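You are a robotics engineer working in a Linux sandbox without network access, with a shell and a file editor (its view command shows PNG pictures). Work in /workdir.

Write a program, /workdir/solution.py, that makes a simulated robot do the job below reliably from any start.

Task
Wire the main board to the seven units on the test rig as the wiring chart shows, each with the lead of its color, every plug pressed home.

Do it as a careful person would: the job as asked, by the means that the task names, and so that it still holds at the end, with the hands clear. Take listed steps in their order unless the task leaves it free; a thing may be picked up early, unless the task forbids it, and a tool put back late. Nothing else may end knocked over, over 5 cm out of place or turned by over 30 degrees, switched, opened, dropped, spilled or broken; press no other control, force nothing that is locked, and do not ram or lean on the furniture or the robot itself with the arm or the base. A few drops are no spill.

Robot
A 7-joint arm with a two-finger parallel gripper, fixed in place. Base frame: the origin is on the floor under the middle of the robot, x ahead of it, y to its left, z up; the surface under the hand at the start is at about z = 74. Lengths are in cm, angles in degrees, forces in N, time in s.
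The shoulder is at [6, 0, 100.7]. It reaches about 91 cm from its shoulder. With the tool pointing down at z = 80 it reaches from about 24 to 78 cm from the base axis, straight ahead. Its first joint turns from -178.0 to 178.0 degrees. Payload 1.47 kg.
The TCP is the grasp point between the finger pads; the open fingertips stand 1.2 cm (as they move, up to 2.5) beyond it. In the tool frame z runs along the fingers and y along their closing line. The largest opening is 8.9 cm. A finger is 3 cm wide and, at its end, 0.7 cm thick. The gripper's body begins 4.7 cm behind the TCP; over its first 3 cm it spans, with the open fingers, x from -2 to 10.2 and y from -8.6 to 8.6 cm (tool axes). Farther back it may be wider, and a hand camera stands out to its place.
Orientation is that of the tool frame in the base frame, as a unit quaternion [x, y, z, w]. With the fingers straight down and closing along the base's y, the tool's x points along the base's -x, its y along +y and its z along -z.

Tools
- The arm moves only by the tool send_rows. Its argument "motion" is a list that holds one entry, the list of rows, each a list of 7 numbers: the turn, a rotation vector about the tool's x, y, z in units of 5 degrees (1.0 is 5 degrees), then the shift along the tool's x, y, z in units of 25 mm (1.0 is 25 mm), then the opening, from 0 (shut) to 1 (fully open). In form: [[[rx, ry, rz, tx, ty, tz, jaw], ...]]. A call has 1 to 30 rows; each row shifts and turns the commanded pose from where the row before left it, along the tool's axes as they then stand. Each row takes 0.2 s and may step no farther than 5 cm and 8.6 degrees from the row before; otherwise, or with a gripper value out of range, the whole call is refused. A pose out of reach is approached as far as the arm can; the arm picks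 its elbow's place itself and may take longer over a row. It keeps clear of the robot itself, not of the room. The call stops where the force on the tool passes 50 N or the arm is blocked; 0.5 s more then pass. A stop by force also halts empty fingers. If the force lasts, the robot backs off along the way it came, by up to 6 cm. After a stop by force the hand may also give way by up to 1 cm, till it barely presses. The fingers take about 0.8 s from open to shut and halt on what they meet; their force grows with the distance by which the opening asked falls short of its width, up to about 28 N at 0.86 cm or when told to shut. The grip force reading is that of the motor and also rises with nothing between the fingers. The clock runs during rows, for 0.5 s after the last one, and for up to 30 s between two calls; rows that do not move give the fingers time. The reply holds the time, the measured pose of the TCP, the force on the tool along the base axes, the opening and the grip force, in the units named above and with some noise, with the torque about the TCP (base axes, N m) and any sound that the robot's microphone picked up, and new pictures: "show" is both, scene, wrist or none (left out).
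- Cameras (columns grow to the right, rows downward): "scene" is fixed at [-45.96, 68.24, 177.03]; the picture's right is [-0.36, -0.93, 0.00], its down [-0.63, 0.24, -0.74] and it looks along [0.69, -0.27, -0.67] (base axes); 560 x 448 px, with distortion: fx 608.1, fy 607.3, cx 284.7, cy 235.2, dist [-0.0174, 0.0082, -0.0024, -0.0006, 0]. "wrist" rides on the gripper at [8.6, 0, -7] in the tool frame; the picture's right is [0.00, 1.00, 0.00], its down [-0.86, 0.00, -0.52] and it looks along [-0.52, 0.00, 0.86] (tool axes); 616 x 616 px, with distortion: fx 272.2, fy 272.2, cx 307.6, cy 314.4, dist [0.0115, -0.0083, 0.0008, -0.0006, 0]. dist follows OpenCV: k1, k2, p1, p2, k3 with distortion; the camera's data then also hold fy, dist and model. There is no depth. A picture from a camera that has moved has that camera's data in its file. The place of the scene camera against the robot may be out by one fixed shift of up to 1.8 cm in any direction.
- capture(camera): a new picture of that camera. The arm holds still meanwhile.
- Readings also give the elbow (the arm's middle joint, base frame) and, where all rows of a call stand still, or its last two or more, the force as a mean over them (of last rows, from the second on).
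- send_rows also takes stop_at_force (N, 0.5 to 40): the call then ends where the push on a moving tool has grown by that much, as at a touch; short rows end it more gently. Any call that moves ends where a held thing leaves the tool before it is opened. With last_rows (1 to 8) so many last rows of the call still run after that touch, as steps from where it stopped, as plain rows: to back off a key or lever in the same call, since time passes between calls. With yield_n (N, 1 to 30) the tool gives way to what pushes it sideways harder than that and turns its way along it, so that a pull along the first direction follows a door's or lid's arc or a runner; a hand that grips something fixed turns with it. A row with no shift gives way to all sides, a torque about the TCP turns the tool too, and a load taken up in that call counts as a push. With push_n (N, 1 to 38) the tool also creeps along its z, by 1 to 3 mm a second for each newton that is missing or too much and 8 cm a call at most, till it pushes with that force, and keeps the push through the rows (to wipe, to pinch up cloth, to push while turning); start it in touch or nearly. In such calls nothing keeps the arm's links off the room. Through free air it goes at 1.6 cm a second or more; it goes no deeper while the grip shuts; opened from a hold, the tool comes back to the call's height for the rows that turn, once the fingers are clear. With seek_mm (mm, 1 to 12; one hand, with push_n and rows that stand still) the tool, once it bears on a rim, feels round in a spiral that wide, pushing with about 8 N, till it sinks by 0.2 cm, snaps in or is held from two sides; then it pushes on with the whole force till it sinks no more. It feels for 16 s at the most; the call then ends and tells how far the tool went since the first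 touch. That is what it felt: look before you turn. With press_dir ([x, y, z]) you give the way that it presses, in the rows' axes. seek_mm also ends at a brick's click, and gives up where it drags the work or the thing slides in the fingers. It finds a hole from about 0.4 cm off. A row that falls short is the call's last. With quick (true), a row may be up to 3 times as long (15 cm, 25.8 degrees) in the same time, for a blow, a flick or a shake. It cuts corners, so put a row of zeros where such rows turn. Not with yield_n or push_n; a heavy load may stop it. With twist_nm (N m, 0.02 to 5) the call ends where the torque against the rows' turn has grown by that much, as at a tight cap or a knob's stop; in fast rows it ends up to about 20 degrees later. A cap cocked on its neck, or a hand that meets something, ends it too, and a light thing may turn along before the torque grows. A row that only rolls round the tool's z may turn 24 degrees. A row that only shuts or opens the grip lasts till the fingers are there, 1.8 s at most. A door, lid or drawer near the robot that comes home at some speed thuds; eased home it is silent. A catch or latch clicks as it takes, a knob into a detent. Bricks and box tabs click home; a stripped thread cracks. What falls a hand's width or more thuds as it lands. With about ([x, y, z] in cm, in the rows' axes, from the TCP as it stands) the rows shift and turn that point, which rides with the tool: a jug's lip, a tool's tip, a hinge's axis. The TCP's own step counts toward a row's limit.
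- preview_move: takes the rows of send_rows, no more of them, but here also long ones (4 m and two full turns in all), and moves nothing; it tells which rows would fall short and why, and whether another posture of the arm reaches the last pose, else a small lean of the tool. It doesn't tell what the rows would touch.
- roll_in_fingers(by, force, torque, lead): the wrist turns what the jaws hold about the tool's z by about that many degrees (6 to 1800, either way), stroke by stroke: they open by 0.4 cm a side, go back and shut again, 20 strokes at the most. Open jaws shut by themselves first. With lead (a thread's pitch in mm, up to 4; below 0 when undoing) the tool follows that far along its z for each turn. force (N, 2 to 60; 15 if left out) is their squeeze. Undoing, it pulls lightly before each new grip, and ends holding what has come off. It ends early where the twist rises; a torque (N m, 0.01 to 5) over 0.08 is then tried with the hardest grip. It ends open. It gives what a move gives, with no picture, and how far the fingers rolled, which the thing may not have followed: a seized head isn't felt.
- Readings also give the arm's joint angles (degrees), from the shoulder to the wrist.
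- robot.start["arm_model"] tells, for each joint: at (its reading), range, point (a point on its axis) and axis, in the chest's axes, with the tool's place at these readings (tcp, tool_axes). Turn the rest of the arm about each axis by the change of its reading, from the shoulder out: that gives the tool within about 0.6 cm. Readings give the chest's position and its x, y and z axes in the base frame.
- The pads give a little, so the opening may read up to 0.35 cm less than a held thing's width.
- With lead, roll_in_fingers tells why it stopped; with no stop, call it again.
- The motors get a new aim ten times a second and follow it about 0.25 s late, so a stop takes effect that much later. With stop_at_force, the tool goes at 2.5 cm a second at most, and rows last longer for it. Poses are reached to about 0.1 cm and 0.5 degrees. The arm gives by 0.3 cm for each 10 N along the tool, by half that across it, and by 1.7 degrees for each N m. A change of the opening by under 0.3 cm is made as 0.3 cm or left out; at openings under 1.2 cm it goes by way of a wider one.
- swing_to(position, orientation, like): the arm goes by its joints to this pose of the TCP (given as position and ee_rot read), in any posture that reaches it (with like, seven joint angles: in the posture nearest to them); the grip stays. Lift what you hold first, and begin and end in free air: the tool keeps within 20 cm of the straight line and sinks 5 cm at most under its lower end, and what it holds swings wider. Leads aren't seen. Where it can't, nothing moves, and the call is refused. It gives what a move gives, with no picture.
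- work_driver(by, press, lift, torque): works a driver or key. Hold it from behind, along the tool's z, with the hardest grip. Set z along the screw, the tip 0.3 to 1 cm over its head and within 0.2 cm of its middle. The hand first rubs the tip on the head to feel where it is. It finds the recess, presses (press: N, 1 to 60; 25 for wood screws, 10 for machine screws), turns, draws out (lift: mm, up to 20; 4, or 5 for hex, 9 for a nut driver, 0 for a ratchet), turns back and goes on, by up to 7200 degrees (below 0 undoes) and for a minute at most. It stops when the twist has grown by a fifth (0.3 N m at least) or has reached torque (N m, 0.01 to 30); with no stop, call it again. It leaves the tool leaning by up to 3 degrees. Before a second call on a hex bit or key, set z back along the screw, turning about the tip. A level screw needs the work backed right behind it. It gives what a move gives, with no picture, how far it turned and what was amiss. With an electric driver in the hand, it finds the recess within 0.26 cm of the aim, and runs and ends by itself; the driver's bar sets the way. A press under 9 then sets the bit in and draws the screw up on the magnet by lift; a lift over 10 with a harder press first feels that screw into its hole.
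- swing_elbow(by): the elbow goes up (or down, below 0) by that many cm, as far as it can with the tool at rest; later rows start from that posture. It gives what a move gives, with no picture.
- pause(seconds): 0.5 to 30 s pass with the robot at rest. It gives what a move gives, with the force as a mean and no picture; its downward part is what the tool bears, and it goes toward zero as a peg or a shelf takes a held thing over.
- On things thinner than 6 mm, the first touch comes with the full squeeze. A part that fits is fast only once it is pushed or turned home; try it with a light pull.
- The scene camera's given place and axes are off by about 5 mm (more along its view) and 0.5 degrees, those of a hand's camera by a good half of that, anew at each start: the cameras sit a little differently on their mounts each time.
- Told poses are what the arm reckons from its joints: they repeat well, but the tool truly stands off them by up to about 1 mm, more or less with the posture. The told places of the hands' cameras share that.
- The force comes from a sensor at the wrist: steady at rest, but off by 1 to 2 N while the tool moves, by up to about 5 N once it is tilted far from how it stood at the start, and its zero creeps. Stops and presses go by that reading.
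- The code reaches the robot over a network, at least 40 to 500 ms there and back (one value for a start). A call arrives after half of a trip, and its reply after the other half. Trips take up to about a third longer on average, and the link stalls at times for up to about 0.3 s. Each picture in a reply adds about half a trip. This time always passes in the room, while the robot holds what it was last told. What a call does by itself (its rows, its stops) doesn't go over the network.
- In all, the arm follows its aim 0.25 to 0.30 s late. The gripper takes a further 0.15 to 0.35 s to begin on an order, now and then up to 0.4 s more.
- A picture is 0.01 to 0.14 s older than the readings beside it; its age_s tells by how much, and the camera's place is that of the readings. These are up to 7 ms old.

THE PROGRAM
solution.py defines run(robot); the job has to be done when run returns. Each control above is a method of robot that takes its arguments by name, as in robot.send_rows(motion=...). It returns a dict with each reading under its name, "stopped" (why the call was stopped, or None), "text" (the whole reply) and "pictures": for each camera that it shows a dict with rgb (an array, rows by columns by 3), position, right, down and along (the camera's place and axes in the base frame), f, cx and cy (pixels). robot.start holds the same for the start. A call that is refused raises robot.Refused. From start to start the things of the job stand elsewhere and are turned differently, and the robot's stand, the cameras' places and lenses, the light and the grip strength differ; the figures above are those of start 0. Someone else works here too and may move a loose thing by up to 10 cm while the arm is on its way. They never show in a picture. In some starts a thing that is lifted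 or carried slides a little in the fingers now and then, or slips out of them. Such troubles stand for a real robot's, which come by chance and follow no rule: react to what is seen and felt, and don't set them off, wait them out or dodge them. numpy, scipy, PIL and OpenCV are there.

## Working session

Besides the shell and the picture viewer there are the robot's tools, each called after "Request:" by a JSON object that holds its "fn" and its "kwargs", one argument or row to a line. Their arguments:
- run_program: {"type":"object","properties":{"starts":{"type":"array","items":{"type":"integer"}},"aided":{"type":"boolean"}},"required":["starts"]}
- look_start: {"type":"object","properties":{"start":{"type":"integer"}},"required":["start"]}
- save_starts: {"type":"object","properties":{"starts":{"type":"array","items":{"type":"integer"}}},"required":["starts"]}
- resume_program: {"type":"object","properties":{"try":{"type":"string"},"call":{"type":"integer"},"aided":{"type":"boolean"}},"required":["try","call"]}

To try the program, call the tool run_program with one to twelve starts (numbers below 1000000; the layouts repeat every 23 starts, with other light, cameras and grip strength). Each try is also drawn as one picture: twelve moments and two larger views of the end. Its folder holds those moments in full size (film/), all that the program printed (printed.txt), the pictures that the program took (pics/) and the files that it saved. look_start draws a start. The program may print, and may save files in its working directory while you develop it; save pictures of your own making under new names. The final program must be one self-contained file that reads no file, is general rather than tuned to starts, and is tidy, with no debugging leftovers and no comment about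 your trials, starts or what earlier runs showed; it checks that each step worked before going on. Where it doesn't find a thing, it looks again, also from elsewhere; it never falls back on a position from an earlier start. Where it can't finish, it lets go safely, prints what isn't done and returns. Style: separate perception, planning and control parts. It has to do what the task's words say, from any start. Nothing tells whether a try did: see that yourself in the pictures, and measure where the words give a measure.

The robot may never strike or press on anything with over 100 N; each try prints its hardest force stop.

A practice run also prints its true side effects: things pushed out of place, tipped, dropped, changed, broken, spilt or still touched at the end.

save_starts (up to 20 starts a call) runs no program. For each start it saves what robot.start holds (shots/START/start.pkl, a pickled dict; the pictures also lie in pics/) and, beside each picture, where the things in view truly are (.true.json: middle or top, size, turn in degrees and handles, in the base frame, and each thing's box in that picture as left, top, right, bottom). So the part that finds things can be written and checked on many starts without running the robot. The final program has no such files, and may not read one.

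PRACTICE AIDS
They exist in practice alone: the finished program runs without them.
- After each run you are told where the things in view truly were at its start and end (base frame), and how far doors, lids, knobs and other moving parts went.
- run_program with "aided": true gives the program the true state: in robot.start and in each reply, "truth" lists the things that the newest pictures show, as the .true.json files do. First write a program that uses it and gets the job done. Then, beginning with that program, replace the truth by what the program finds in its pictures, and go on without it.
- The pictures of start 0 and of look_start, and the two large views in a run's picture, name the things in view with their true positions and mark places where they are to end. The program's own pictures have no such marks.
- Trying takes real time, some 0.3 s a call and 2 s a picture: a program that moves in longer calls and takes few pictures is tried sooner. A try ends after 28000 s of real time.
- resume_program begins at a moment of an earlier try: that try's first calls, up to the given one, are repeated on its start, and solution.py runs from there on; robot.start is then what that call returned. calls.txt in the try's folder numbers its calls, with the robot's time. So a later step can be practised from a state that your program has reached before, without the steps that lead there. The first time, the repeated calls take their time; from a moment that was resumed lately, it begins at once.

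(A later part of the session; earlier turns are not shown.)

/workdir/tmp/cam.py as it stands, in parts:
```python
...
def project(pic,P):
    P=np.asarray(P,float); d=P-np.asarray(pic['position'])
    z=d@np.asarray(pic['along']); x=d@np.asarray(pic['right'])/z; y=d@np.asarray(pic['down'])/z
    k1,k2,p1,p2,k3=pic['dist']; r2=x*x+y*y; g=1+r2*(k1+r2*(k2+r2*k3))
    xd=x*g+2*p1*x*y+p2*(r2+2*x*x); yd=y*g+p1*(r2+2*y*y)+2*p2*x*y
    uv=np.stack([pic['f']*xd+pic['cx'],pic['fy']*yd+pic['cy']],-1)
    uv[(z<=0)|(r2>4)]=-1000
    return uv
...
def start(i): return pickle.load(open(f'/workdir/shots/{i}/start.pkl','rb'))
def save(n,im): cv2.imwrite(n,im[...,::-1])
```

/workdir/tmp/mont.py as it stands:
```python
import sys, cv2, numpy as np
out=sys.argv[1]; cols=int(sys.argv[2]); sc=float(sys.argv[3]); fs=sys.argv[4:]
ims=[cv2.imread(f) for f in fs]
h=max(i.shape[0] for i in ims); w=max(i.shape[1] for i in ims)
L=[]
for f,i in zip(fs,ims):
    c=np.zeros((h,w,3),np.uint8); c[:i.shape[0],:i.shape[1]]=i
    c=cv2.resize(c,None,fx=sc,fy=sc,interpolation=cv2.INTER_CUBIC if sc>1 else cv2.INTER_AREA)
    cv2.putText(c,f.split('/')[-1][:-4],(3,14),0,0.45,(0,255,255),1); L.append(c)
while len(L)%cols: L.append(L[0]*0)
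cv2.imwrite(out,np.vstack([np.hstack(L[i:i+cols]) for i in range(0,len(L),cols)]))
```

Request:
{"fn": "run_program", "kwargs": {
  "starts": [1],
  "aided": true
}}

```text
start 1: the program ran to its end; ended at 33 s after 13 calls; force stops 1, the hardest at 50 N; side effects: mb red lead b is still touched; picture: runs/003_start1/film.png
truly, at the start (base frame, cm): red lead middle [49.6, -47.3, 74.3]; red plug middle [35.3, -48.5, 74.7], turned -86.0 degrees; red plug middle [63.9, -46.3, 74.7], turned -86.0 degrees; blue lead middle [51.1, 23.2, 74.3]; blue plug middle [36.9, 24.9, 74.7], turned -97.0 degrees; blue plug middle [65.3, 21.4, 74.7], turned -97.0 degrees; white lead middle [45.7, 14.4, 74.3]; white plug middle [31.4, 15.2, 74.6], turned -94.0 degrees; white plug middle [60.0, 13.3, 74.6], turned -94.0 degrees; yellow lead middle [46.0, -41.7, 74.3]; yellow plug middle [31.7, -42.0, 74.7], turned -89.0 degrees; yellow plug middle [60.3, -41.6, 74.7], turned -89.0 degrees; purple lead middle [50.9, -55.7, 74.3]; purple plug middle [36.7, -54.6, 74.6], turned -95.0 degrees; purple plug middle [65.2, -57.1, 74.6], turned -95.0 degrees; orange lead middle [42.2, 20.7, 74.3]
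truly, at the end (base frame, cm): red lead middle [44.9, -46.3, 98.1]; red plug middle [44.3, -46.2, 83.7], turned -88.0 degrees; red plug middle [48.6, -46.2, 110.2], turned -86.0 degrees; blue lead middle [51.1, 23.2, 74.3]; blue plug middle [65.3, 21.4, 74.7], turned -97.0 degrees; white lead middle [45.7, 14.4, 74.3]; white plug middle [60.0, 13.3, 74.6], turned -94.0 degrees; yellow lead middle [46.0, -41.7, 74.3]; yellow plug middle [31.7, -42.0, 74.7], turned -89.0 degrees; yellow plug middle [60.3, -41.6, 74.7], turned -89.0 degrees; purple lead middle [50.9, -55.7, 74.3]; purple plug middle [36.7, -54.6, 74.6], turned -95.0 degrees; purple plug middle [65.2, -57.1, 74.6], turned -95.0 degrees; orange lead middle [42.2, 20.7, 74.3]; orange plug middle [56.5, 20.1, 74.7], turned -92.0 degrees; green lead middle [42.9, 32.9, 74.3]
ded pose is now the measured one
pre t 7.0 err [-0.1  -0.01  0.16] [-0.1 -0.2 -0.3] F [-0.1, 0.1, 0.5] w 3.57 0.0 q [-93.5, 75.6, 63.4, 92.9, -8.8, 10.6, -72.3] None real 4.9
down t 8.8 err [ 0.03 -0.01 -0.07] [0.  0.1 0.1] F [-0.4, -0.3, 0.0] w 3.57 0.1 q [-92.2, 81.9, 62.5, 89.8, -10.0, 9.7, -75.8] None real 3.4
touch t 11.8 err [0.06 0.02 0.81] [0.  0.1 0.1] F [-0.1, -0.2, 1.1] w 3.57 0.2 q [-92.0, 82.7, 62.3, 89.3, -10.2, 9.6, -76.2] stopped in row 10: the force on the tool changed by as much as was asked; the commanded pose now lies on the row's line, as far along as the tool got real 1.7
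[ 0.05768991  0.01661624 -0.19403811]
up t 12.7 err [-0.02 -0.03  0.06] [0.  0.1 0.1] F [-0.3, 0.1, 0.2] w 3.57 0.0 q [-92.1, 82.3, 62.4, 89.6, -10.1, 9.7, -75.9] None real 0.6
grip t 15.3 err [0.01 0.01 0.01] [0. 0. 0.] F [-0.2, -0.1, 0.6] w 1.41 27.7 q [-92.0, 82.3, 62.4, 89.6, -10.1, 9.7, -75.9] None real 4.9
[([35.3, -48.5, 74.7], -86.0, 90), ([63.9, -46.3, 74.7], -87.0, 90)]
lift t 16.7 err [-0.02 -0.03 -0.08] [-0.  -0.1  0.2] F [-0.8, -0.1, -0.1] w 1.41 27.7 q [-94.2, 72.5, 64.5, 93.7, -8.0, 12.0, -70.0] None real 4.0
[([36.7, -48.4, 74.7], -86.0, 90), ([63.8, -46.4, 82.5], -87.0, 90)]
upright t 20.0 err [ 1.44  0.16 -0.06] [-0.2 17.   0. ] F [0.0, -0.2, -1.4] w 1.41 27.8 q [-42.2, 73.2, 15.1, 20.7, -23.1, 96.5, -41.3] None real 9.2
[([33.1, -48.6, 75.4], -80.0, 52), ([54.1, -46.4, 82.4], -86.0, 18)]
upright t 21.9 err [ 0.11 -0.08  0.03] [-0.2  0.3 -0.1] F [0.2, 0.3, -0.3] w 1.41 27.5 q [-44.2, 59.7, 6.8, 52.9, -26.1, 90.3, -38.7] None real 5.8
[([31.3, -47.5, 75.5], -123.0, 50), ([44.2, -46.7, 79.1], -86.0, 1)]
high t 23.8 err [-0.06  0.16 -1.74] [0.2 0.2 0.3] F [0.5, 0.1, -0.1] w 1.41 28.0 q [-39.6, 63.6, -1.8, 22.9, -20.6, 114.2, -49.5] None real 4.4
[([34.1, -47.4, 76.1], -94.0, 10), ([44.0, -46.4, 93.3], -87.0, 1)]
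high t 25.1 err [ -0.14   0.15 -16.3 ] [-0.   0.1 -0.1] F [0.2, -0.2, -0.2] w 1.41 27.2 q [-39.6, 62.5, -1.4, 24.3, -21.1, 113.8, -49.8] None real 4.4
[([34.7, -47.1, 76.1], -96.0, 10), ([43.9, -46.4, 93.7], -86.0, 1)]
high t 28.8 err [-0.11 -0.06  0.05] [-0.1 -0.1  0.1] F [-0.2, -0.3, 0.1] w 1.41 28.1 q [-69.1, 15.1, 13.2, 81.6, 23.8, 69.8, -66.2] None real 7.6
[([40.2, -46.4, 86.2], -91.0, 1), ([46.5, -46.5, 109.1], -86.0, 60)]
high t 32.2 err [ 0.1   0.08 -0.05] [-0.2  0.1  0.1] F [-0.2, -0.2, 0.1] w 1.41 28.1 q [-82.2, 10.6, 15.1, 108.0, 87.5, 67.7, -116.5] None real 5.7
[([44.0, -46.2, 83.7], -88.0, 1), ([48.6, -46.2, 110.2], -86.0, 110)]
```

```bash
cd /workdir; head -20 runs/003_start1/printed.txt | cut -c1-300; P=runs/003_start1/pics; python3 tmp/mont.py tmp/a.png 3 1 $(ls $P/*wrist.png | tail -9);  python3 tmp/mont.py tmp/b.png 3 1.1 $(ls $P/*scene.png | tail -9)
```

```text
time: 3.2
position: [64.11, -22.86, 88.37]
ee_rot: [0.73, 0.676, -0.081, 0.06]
ft_force: [-0.4, 1.4, 1.2]
wrist_torque: [-0.13, -0.11, 0.03]
width: 8.88
gripper_force: 0.0
joint angles: [-50.0, 42.3, 45.8, 83.5, -43.5, 70.1, -80.9]
elbow: [23.29, -14.8, 119.9]
chest position: [0.0, 0.01, 100.7]
chest axes: [[1.0, -0.0002, 0.0], [0.0002, 1.0, -0.0001], [0.0, 0.0001, 1.0]]
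stops so far: 1, the hardest at 50 N
stopped: the force on the tool passed its limit at 50 N (the readings are from after the stop); the commanded pose is now the measured one
pre t 7.0 err [-0.1  -0.01  0.16] [-0.1 -0.2 -0.3] F [-0.1, 0.1, 0.5] w 3.57 0.0 q [-93.5, 75.6, 63.4, 92.9, -8.8, 10.6, -72.3] None real 4.9
down t 8.8 err [ 0.03 -0.01 -0.07] [0.  0.1 0.1] F [-0.4, -0.3, 0.0] w 3.57 0.1 q [-92.2, 81.9, 62.5, 89.8, -10.0, 9.7, -75.8] None real 3.4
touch t 11.8 err [0.06 0.02 0.81] [0.  0.1 0.1] F [-0.1, -0.2, 1.1] w 3.57 0.2 q [-92.0, 82.7, 62.3, 89.3, -10.2, 9.6, -76.2] stopped in row 10: the force on the tool changed by as much as was asked; the commanded pose now lies on the row's line, as far along as the tool got real 1.7
[ 0.05768991  0.01661624 -0.19403811]
up t 12.7 err [-0.02 -0.03  0.06] [0.  0.1 0.1] F [-0.3, 0.1, 0.2] w 3.57 0.0 q [-92.1, 82.3, 62.4, 89.6, -10.1, 9.7, -75.9] None real 0.6
grip t 15.3 err [0.01 0.01 0.01] [0. 0. 0.] F [-0.2, -0.1, 0.6] w 1.41 27.7 q [-92.0, 82.3, 62.4, 89.6, -10.1, 9.7, -75.9] None real 4.9
[([35.3, -48.5, 74.7], -86.0, 90), ([63.9, -46.3, 74.7], -87.0, 90)]
```

View /workdir/tmp/a.png

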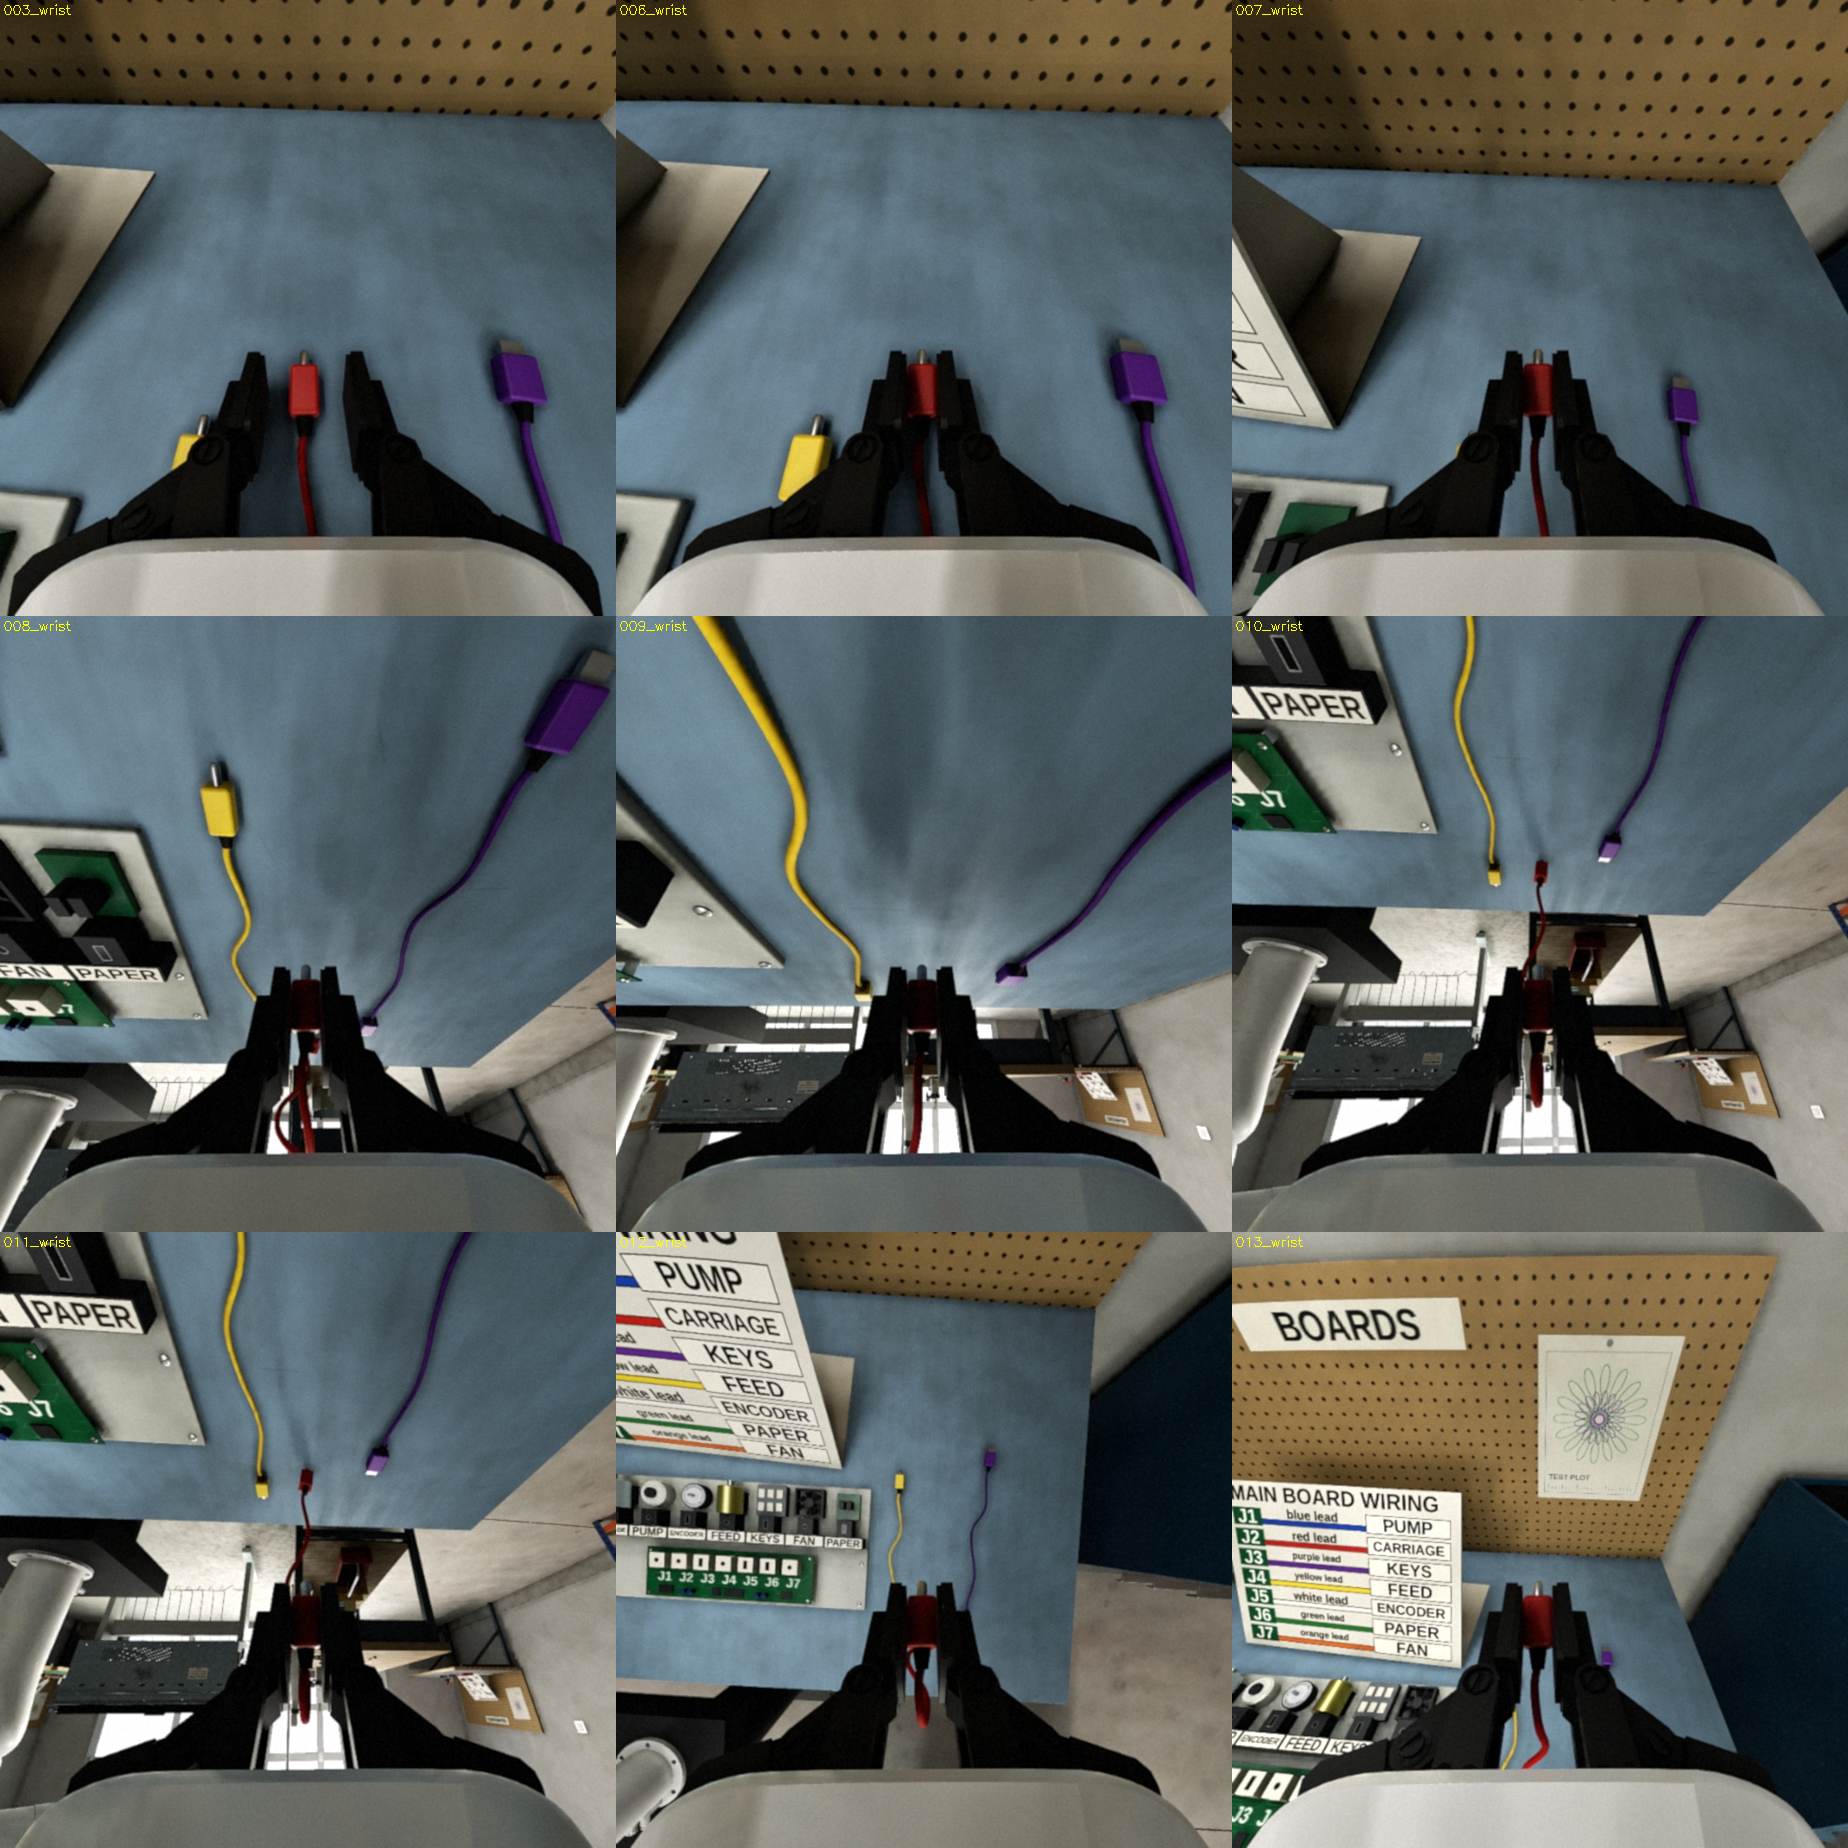

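View /workdir/tmp/b.png

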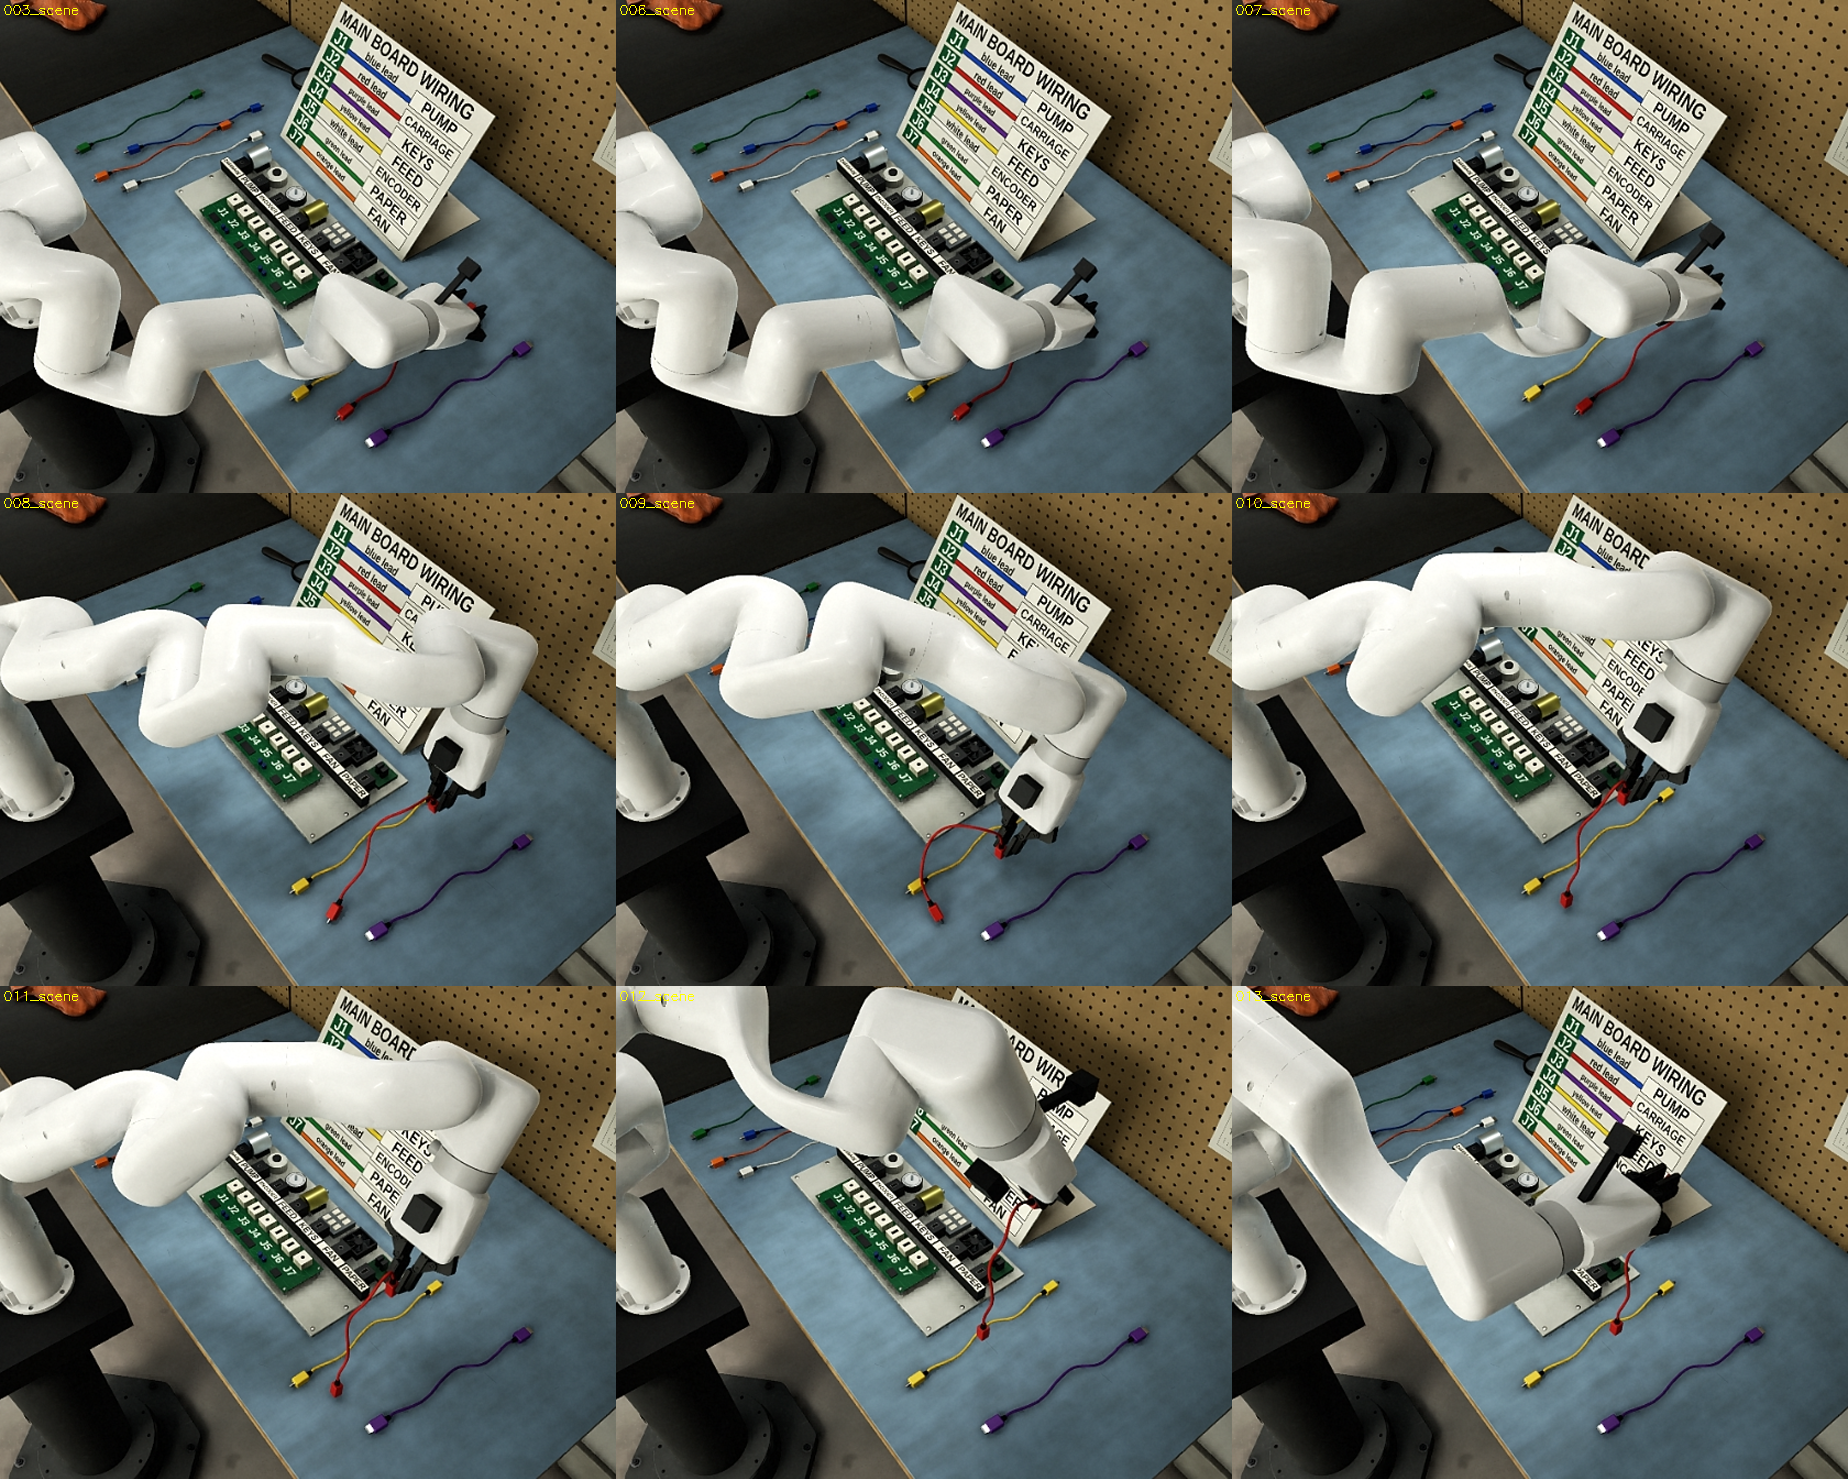

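```bash
cd /workdir; cat > tmp/kin.py <<'E'
import numpy as np
from scipy.spatial.transform import Rotation as Rot
def rotm(axis,a):
    x,y,z=axis; K=np.array([[0,-z,y],[z,0,-x],[-y,x,0]])
    return np.eye(3)+np.sin(a)*K+(1-np.cos(a))*K@K
class Kin:
    def __init__(s,start):
        m=start['arm_model']; C=np.array(start['chest axes']).T; o=np.array(start['chest position'])
        s.q0=np.array(m['at']); s.rng=np.array(m['range'])
        s.pt=np.array(m['point'])@C.T+o; ax=np.array(m['axis'])@C.T; s.ax=ax/np.linalg.norm(ax,axis=1)[:,None]
        s.tcp=C@np.array(m['tcp'])+o; s.R0=Rot.from_matrix(C@np.array(m['tool_axes']).T).as_matrix()
    def fk(s,q):
        R=np.eye(3); t=np.zeros(3); P=[];A=[]
        for i in range(7):
            P.append(R@s.pt[i]+t); A.append(R@s.ax[i])
            Ri=rotm(s.ax[i],np.radians(q[i]-s.q0[i])); t=t+R@(s.pt[i]-Ri@s.pt[i]); R=R@Ri
        return R@s.tcp+t,R@s.R0,np.array(P),np.array(A)
    def ik(s,p,R,q,it=60):
        q=np.array(q,float)
        for _ in range(it):
            p1,R1,P,A=s.fk(q)
            e=np.r_[(p-p1)/30,Rot.from_matrix(R@R1.T).as_rotvec()]
            if np.abs(e).max()<1e-4: return q,True
            J=np.vstack([np.cross(A,p1-P).T/30,A.T])
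            d=J.T@np.linalg.solve(J@J.T+1e-3*np.eye(6),e); d*=min(1,0.3/np.abs(d).max())
            q=np.clip(q+np.degrees(d),s.rng[:,0],s.rng[:,1])
        return q,False
E
cat > tmp/t2.py <<'E'
import sys,glob; sys.path.insert(0,'tmp')
from cam import *; from kin import *
np.set_printoptions(precision=2,suppress=True)
k=Kin(start(1))
p,R,P,A=k.fk(np.zeros(7)); print(p,R,P,A,sep='\n')
L=[]
for f in sorted(glob.glob('runs/003_start1/rep_*')+glob.glob('runs/002_start1/rep_*')):
    r=pickle.load(open(f,'rb')); p,R,P,A=k.fk(r['joint angles']); print(f[-14:],p-r['position'],P[3]-r['elbow'])
    if 'scene' in r['pictures'] and '003' in f[:9] and f.split('_')[-2] in('001','004','008','009'):
        pic=r['pictures']['scene']; S=2; im=cv2.resize(pic['rgb'],None,fx=S,fy=S)
        def circ(c,rad,col):
            uv=project(pic,c[None])[0]; z=(c-pic['position'])@pic['along']; cv2.circle(im,tuple(int(x*S) for x in uv),int(S*rad*pic['f']/z),col,1)
        circ(P[3],5.5,(255,0,0)); circ(P[3]+6*A[3],5.5,(0,255,0)); circ(P[3]-6*A[3],5.5,(0,0,255))
        circ(P[5],4,(255,0,0)); circ(P[5]+5*A[5],4,(0,255,0)); circ(P[5]-5*A[5],4,(0,0,255))
        for z in (10,15,20,25): circ(p-z*R[:,2],4,(255,255,0))
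        for t in (8,16,24): circ(P[5]-t*A[4],4.5,(255,0,255))
        circ(p+R@[9.3,0,-8],2.5,(0,255,255))
        L.append(im[100:,:1000])
save('tmp/a.png',np.vstack([np.hstack(L[:2]),np.hstack(L[2:])]))
E
python3 tmp/t2.py
```

```text
[ -4.09   0.01 188.93]
[[-1.  0. -0.]
 [-0. -1. -0.]
 [-0. -0.  1.]]
[[  6.     0.01 100.7 ]
 [  6.     0.01 100.7 ]
 [  6.     0.01 130.01]
 [ 11.26   0.01 130.  ]
 [  3.51   0.01 164.25]
 [  3.51   0.01 164.25]
 [ -4.09   0.01 173.95]]
[[ 0.  0.  1.]
 [ 0.  1.  0.]
 [-0. -0.  1.]
 [-0.  1. -0.]
 [-0.  0.  1.]
 [-0.  1. -0.]
 [-0. -0.  1.]]
/rep_000_a.pkl [0.05 0.06 0.01] [ 0.04 -0.01 -0.01]
/rep_001_b.pkl [-0.03  0.05 -0.04] [ 0.04 -0.01  0.02]
/rep_002_b.pkl [-0.01  0.   -0.03] [-0.02  0.01 -0.07]
/rep_003_b.pkl [-0.01 -0.01  0.01] [ 0.    0.02 -0.01]
/rep_004_c.pkl [-0.01 -0.04 -0.03] [-0.04 -0.04  0.01]
/rep_005_c.pkl [0.   0.03 0.01] [ 0.06 -0.05  0.03]
/rep_006_c.pkl [-0.02  0.   -0.04] [ 0.04 -0.04 -0.04]
/rep_007_d.pkl [ 0.04 -0.    0.01] [ 0.03  0.04 -0.03]
/rep_008_d.pkl [ 0.   -0.02  0.01] [0.04 0.04 0.  ]
/rep_009_d.pkl [-0.04  0.05  0.01] [0.04 0.06 0.  ]
/rep_010_d.pkl [ 0.06 -0.01  0.01] [-0.02  0.01 -0.04]
/rep_011_e.pkl [-0.01 -0.01 -0.  ] [-0.03  0.01 -0.06]
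/rep_012_e.pkl [ 0.01 -0.04 -0.04] [-0.04  0.05  0.01]
/rep_013_e.pkl [-0.02  0.04 -0.  ] [-0.04  0.02 -0.05]
ep_000_pre.pkl [ 0.01 -0.03 -0.02] [0.   0.01 0.01]
p_001_down.pkl [-0.02 -0.06  0.07] [ 0.02 -0.    0.04]
p_002_grip.pkl [ 0.04  0.08 -0.03] [0.04 0.01 0.02]
p_003_lift.pkl [ 0.02 -0.01  0.05] [0.04 0.02 0.03]
04_upright.pkl [ 0.02  0.07 -0.06] [-0.01 -0.    0.03]
05_upright.pkl [ 0.05 -0.03  0.05] [ 0.05 -0.01 -0.03]
p_006_high.pkl [0.02 0.01 0.05] [ 0.01 -0.04  0.03]
p_007_high.pkl [ 0.06  0.04 -0.  ] [ 0.02  0.01 -0.02]
p_008_high.pkl [ 0.01  0.02 -0.01] [ 0.02 -0.02 -0.05]
p_009_high.pkl [0.04 0.07 0.02] [-0.02  0.02 -0.03]
```

View /workdir/tmp/a.png

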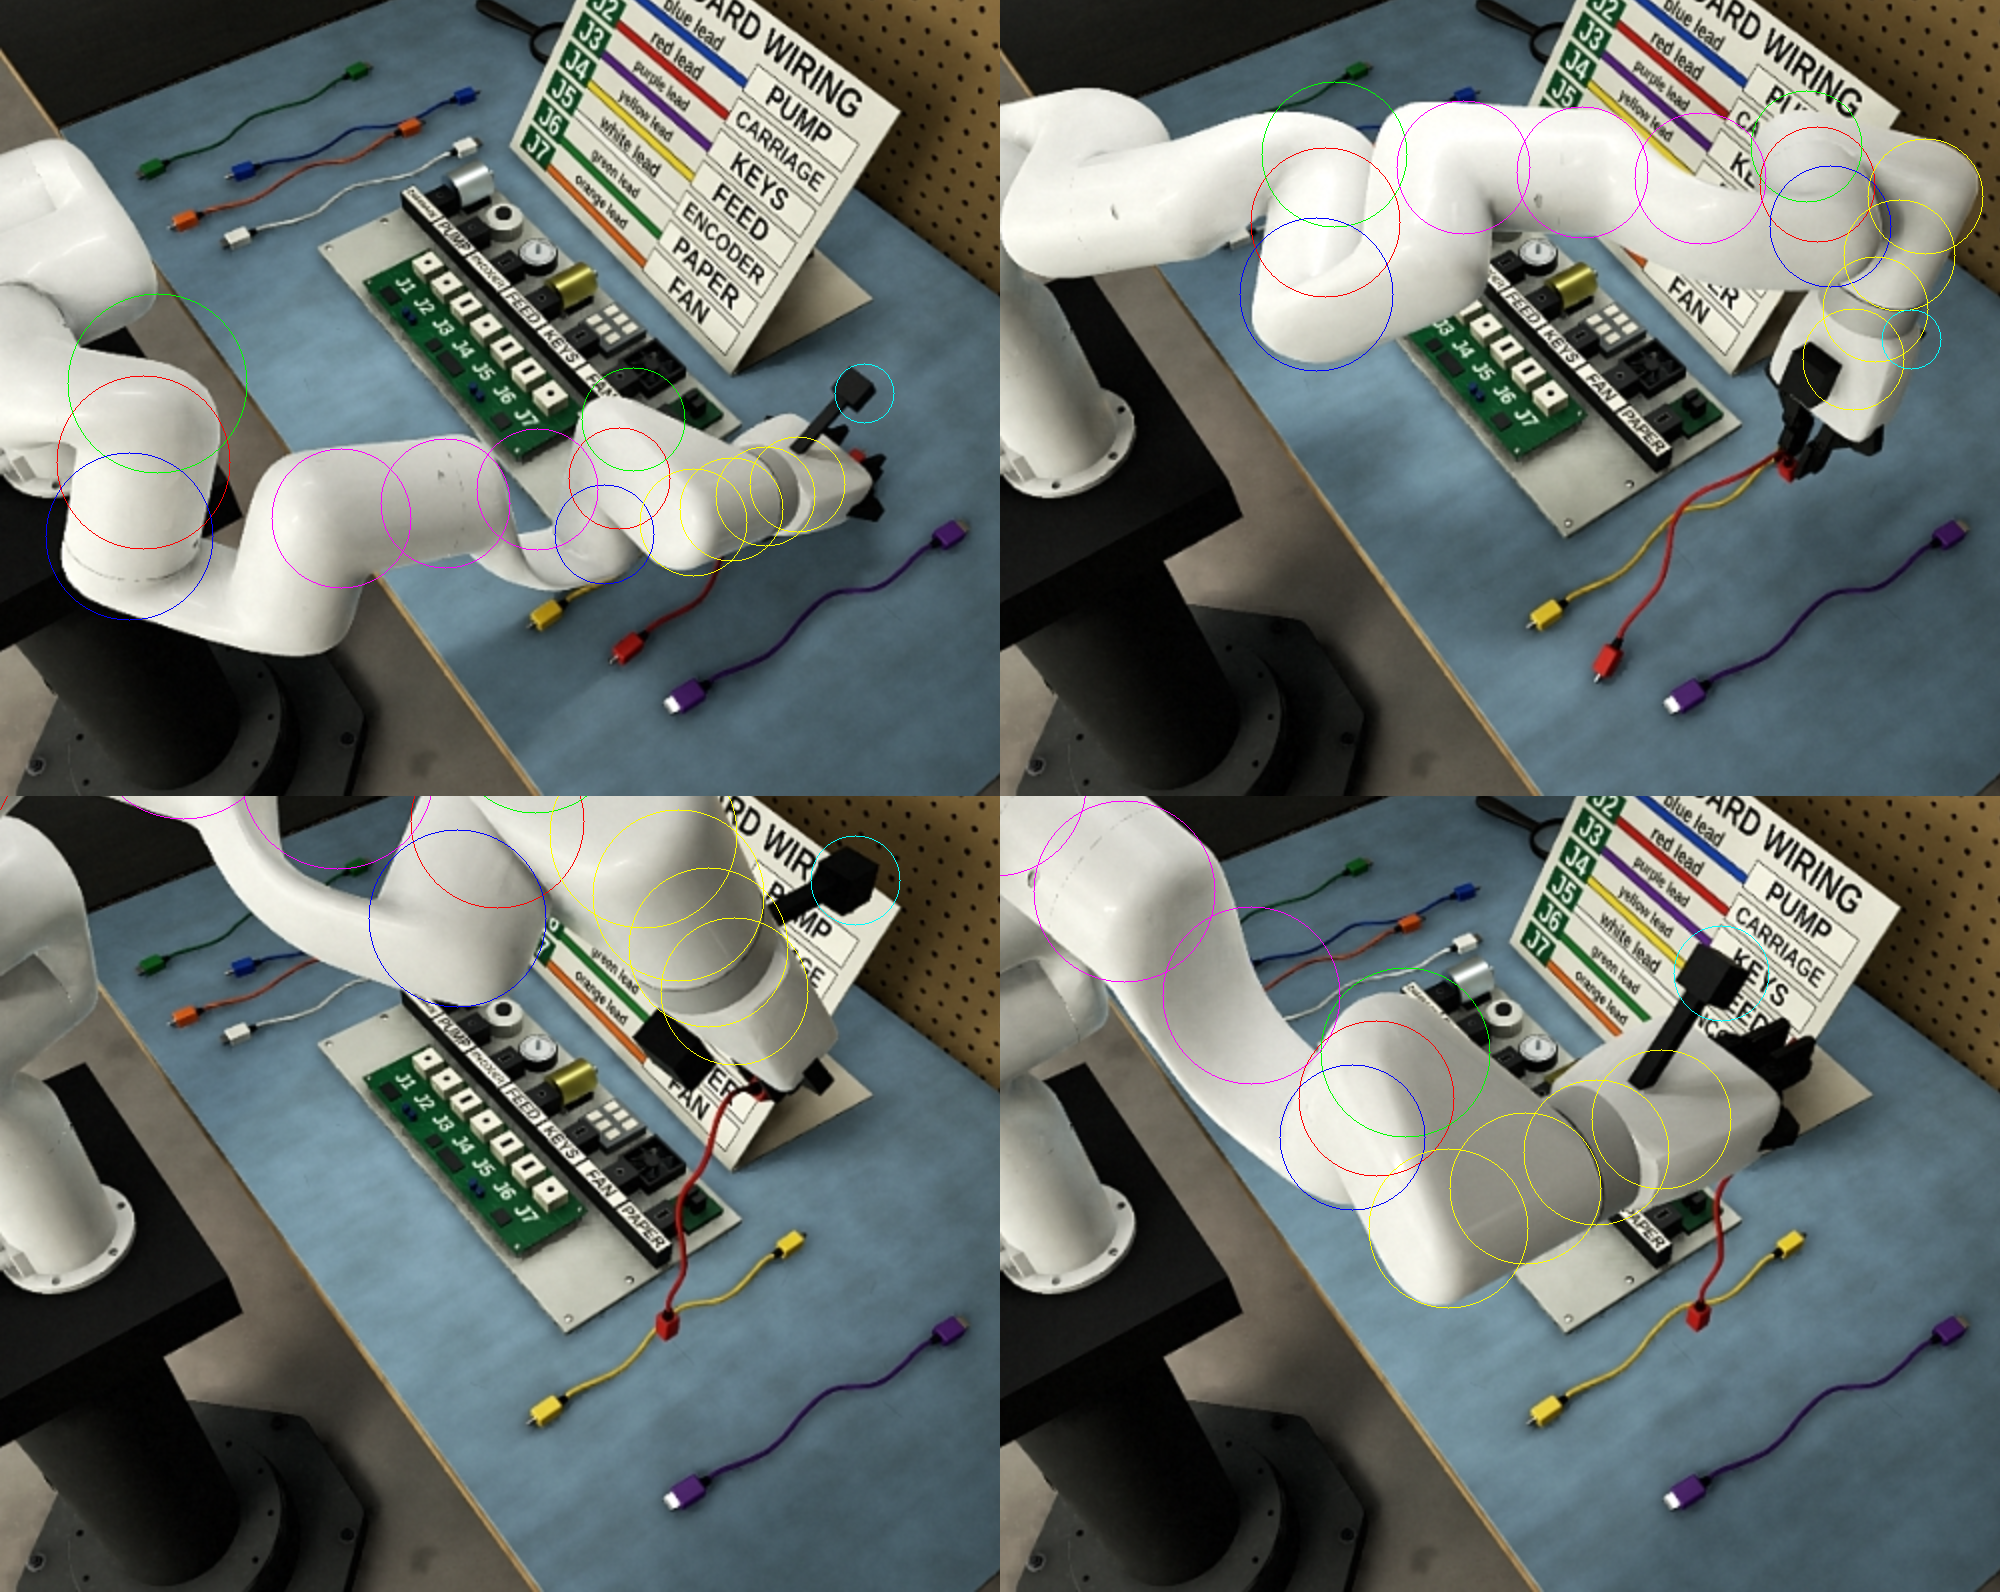

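```bash
cd /workdir; cat > tmp/t3.py <<'E'
import sys,glob; sys.path.insert(0,'tmp')
from cam import *; from kin import *
np.set_printoptions(precision=1,suppress=True,linewidth=200)
k=Kin(start(1))
for run in ('002','003'):
    R=[pickle.load(open(f,'rb')) for f in sorted(glob.glob(f'runs/{run}_start1/rep_*'))]
    if run=='002': R=[start(1)]+R
    for a,b in zip(R,R[1:]):
        q=np.array(a['joint angles']); p0,R0,_,_=k.fk(q); p1,R1,_,_=k.fk(b['joint angles'])
        rv=Rot.from_matrix(R0.T@R1).as_rotvec()
        for t in np.linspace(0,1,21)[1:]:
            q,ok=k.ik(p0+t*(p1-p0),R0@Rot.from_rotvec(t*rv).as_matrix(),q)
        print(ok,np.array(b['joint angles']),q-b['joint angles'])
E
python3 tmp/t3.py
```

```text
True [  83.1  -51.5  -78.1  115.1  -50.4   83.4 -160.2] [ 0. -0.  0. -0. -0.  0.  0.]
True [ 101.7  -51.8  -94.2  124.4  -58.9   66.4 -141.8] [-0.  -0.7  0.3 -0.1 -0.5  0.5  0.3]
True [  91.1  -54.6  -95.8  119.5  -59.9   69.  -157.1] [-0.  -0.1  0.1 -0.  -0.1  0.1  0. ]
True [  87.8  -57.5  -99.9  108.4  -61.    72.4 -171.3] [-0.  -0.1  0.  -0.  -0.   0.   0. ]
False [ 111.9  -61.8 -106.8   79.5  -56.9  105.3 -175.4] [-0.2 -0.8  1.1 -0.1 -0.9  0.7  0.4]
True [ 114.   -60.2 -102.    91.7  -51.8  102.3 -160.4] [ 0.1  0.4 -0.4  0.   0.4 -0.3 -0.2]
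True [ 122.5  -60.7  -99.9   95.9  -47.4   99.8 -147.3] [ 0.1  0.4 -0.4  0.   0.4 -0.3 -0.2]
True [ 101.6  -50.7  -77.1  153.7  -59.8   60.2 -108.2] [ 1.3 -4.2 -0.7 -0.4 -2.7  3.5  1.8]
True [ 108.5  -46.8  -88.   153.8  -65.9   53.4 -105.2] [ 0.  -0.7 -0.  -0.1 -0.4  0.6  0.3]
True [ 133.4  -45.6  -92.9  135.2  -57.    58.6 -102.2] [ 0.   0.1 -0.   0.   0.1 -0.1 -0. ]
True [ 138.5  -47.4 -101.4  135.3  -62.3   54.1 -100. ] [-0.  -0.1  0.  -0.  -0.1  0.1  0. ]
True [ 102.7  -51.7  -68.8  141.2  -50.8   72.2 -114.9] [-0.2  0.3  0.1  0.   0.2 -0.3 -0.2]
True [ 82.5 -51.7 -52.  168.4 -99.4  56.7 -78.1] [ 0.4 -0.4 -0.3  0.  -0.1  0.5 -0.1]
False [ 155.3  -77.7  -78.6  115.6  -70.4  139.5 -175.5] [ 0.2 -1.   0.5 -0.1 -0.4  0.9  0.5]
True [-92.2  81.9  62.5  89.8 -10.    9.7 -75.8] [ 0. -0. -0.  0.  0. -0. -0.]
True [-92.   82.3  62.4  89.6 -10.1   9.7 -75.9] [ 0.  -0.  -0.   0.   0.1 -0.  -0. ]
True [-94.2  72.5  64.5  93.7  -8.   12.  -70. ] [ 0.  -0.  -0.   0.   0.1 -0.  -0.1]
True [-42.2  73.2  15.1  20.7 -23.1  96.5 -41.3] [-1.3 -1.6  4.   3.4 -3.5 -1.1  1.2]
False [-44.2  59.7   6.8  52.9 -26.1  90.3 -38.7] [  5.4  33.7   1.6 -55.9  -5.1  25.3 -11.9]
False [-39.6  63.6  -1.8  22.9 -20.6 114.2 -49.5] [-0.9  0.2  4.5 -0.4 -3.8  0.5  0.8]
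True [-39.6  62.5  -1.4  24.3 -21.1 113.8 -49.8] [ 0.   0.6 -0.2 -1.1  0.1  0.4 -0.2]
True [-69.1  15.1  13.2  81.6  23.8  69.8 -66.2] [-0.3  0.   0.4  0.  -0.1 -0.   0.1]
True [ -82.2   10.6   15.1  108.    87.5   67.7 -116.5] [-1.2  0.1  1.3  0.  -0.2 -0.2  0. ]
```

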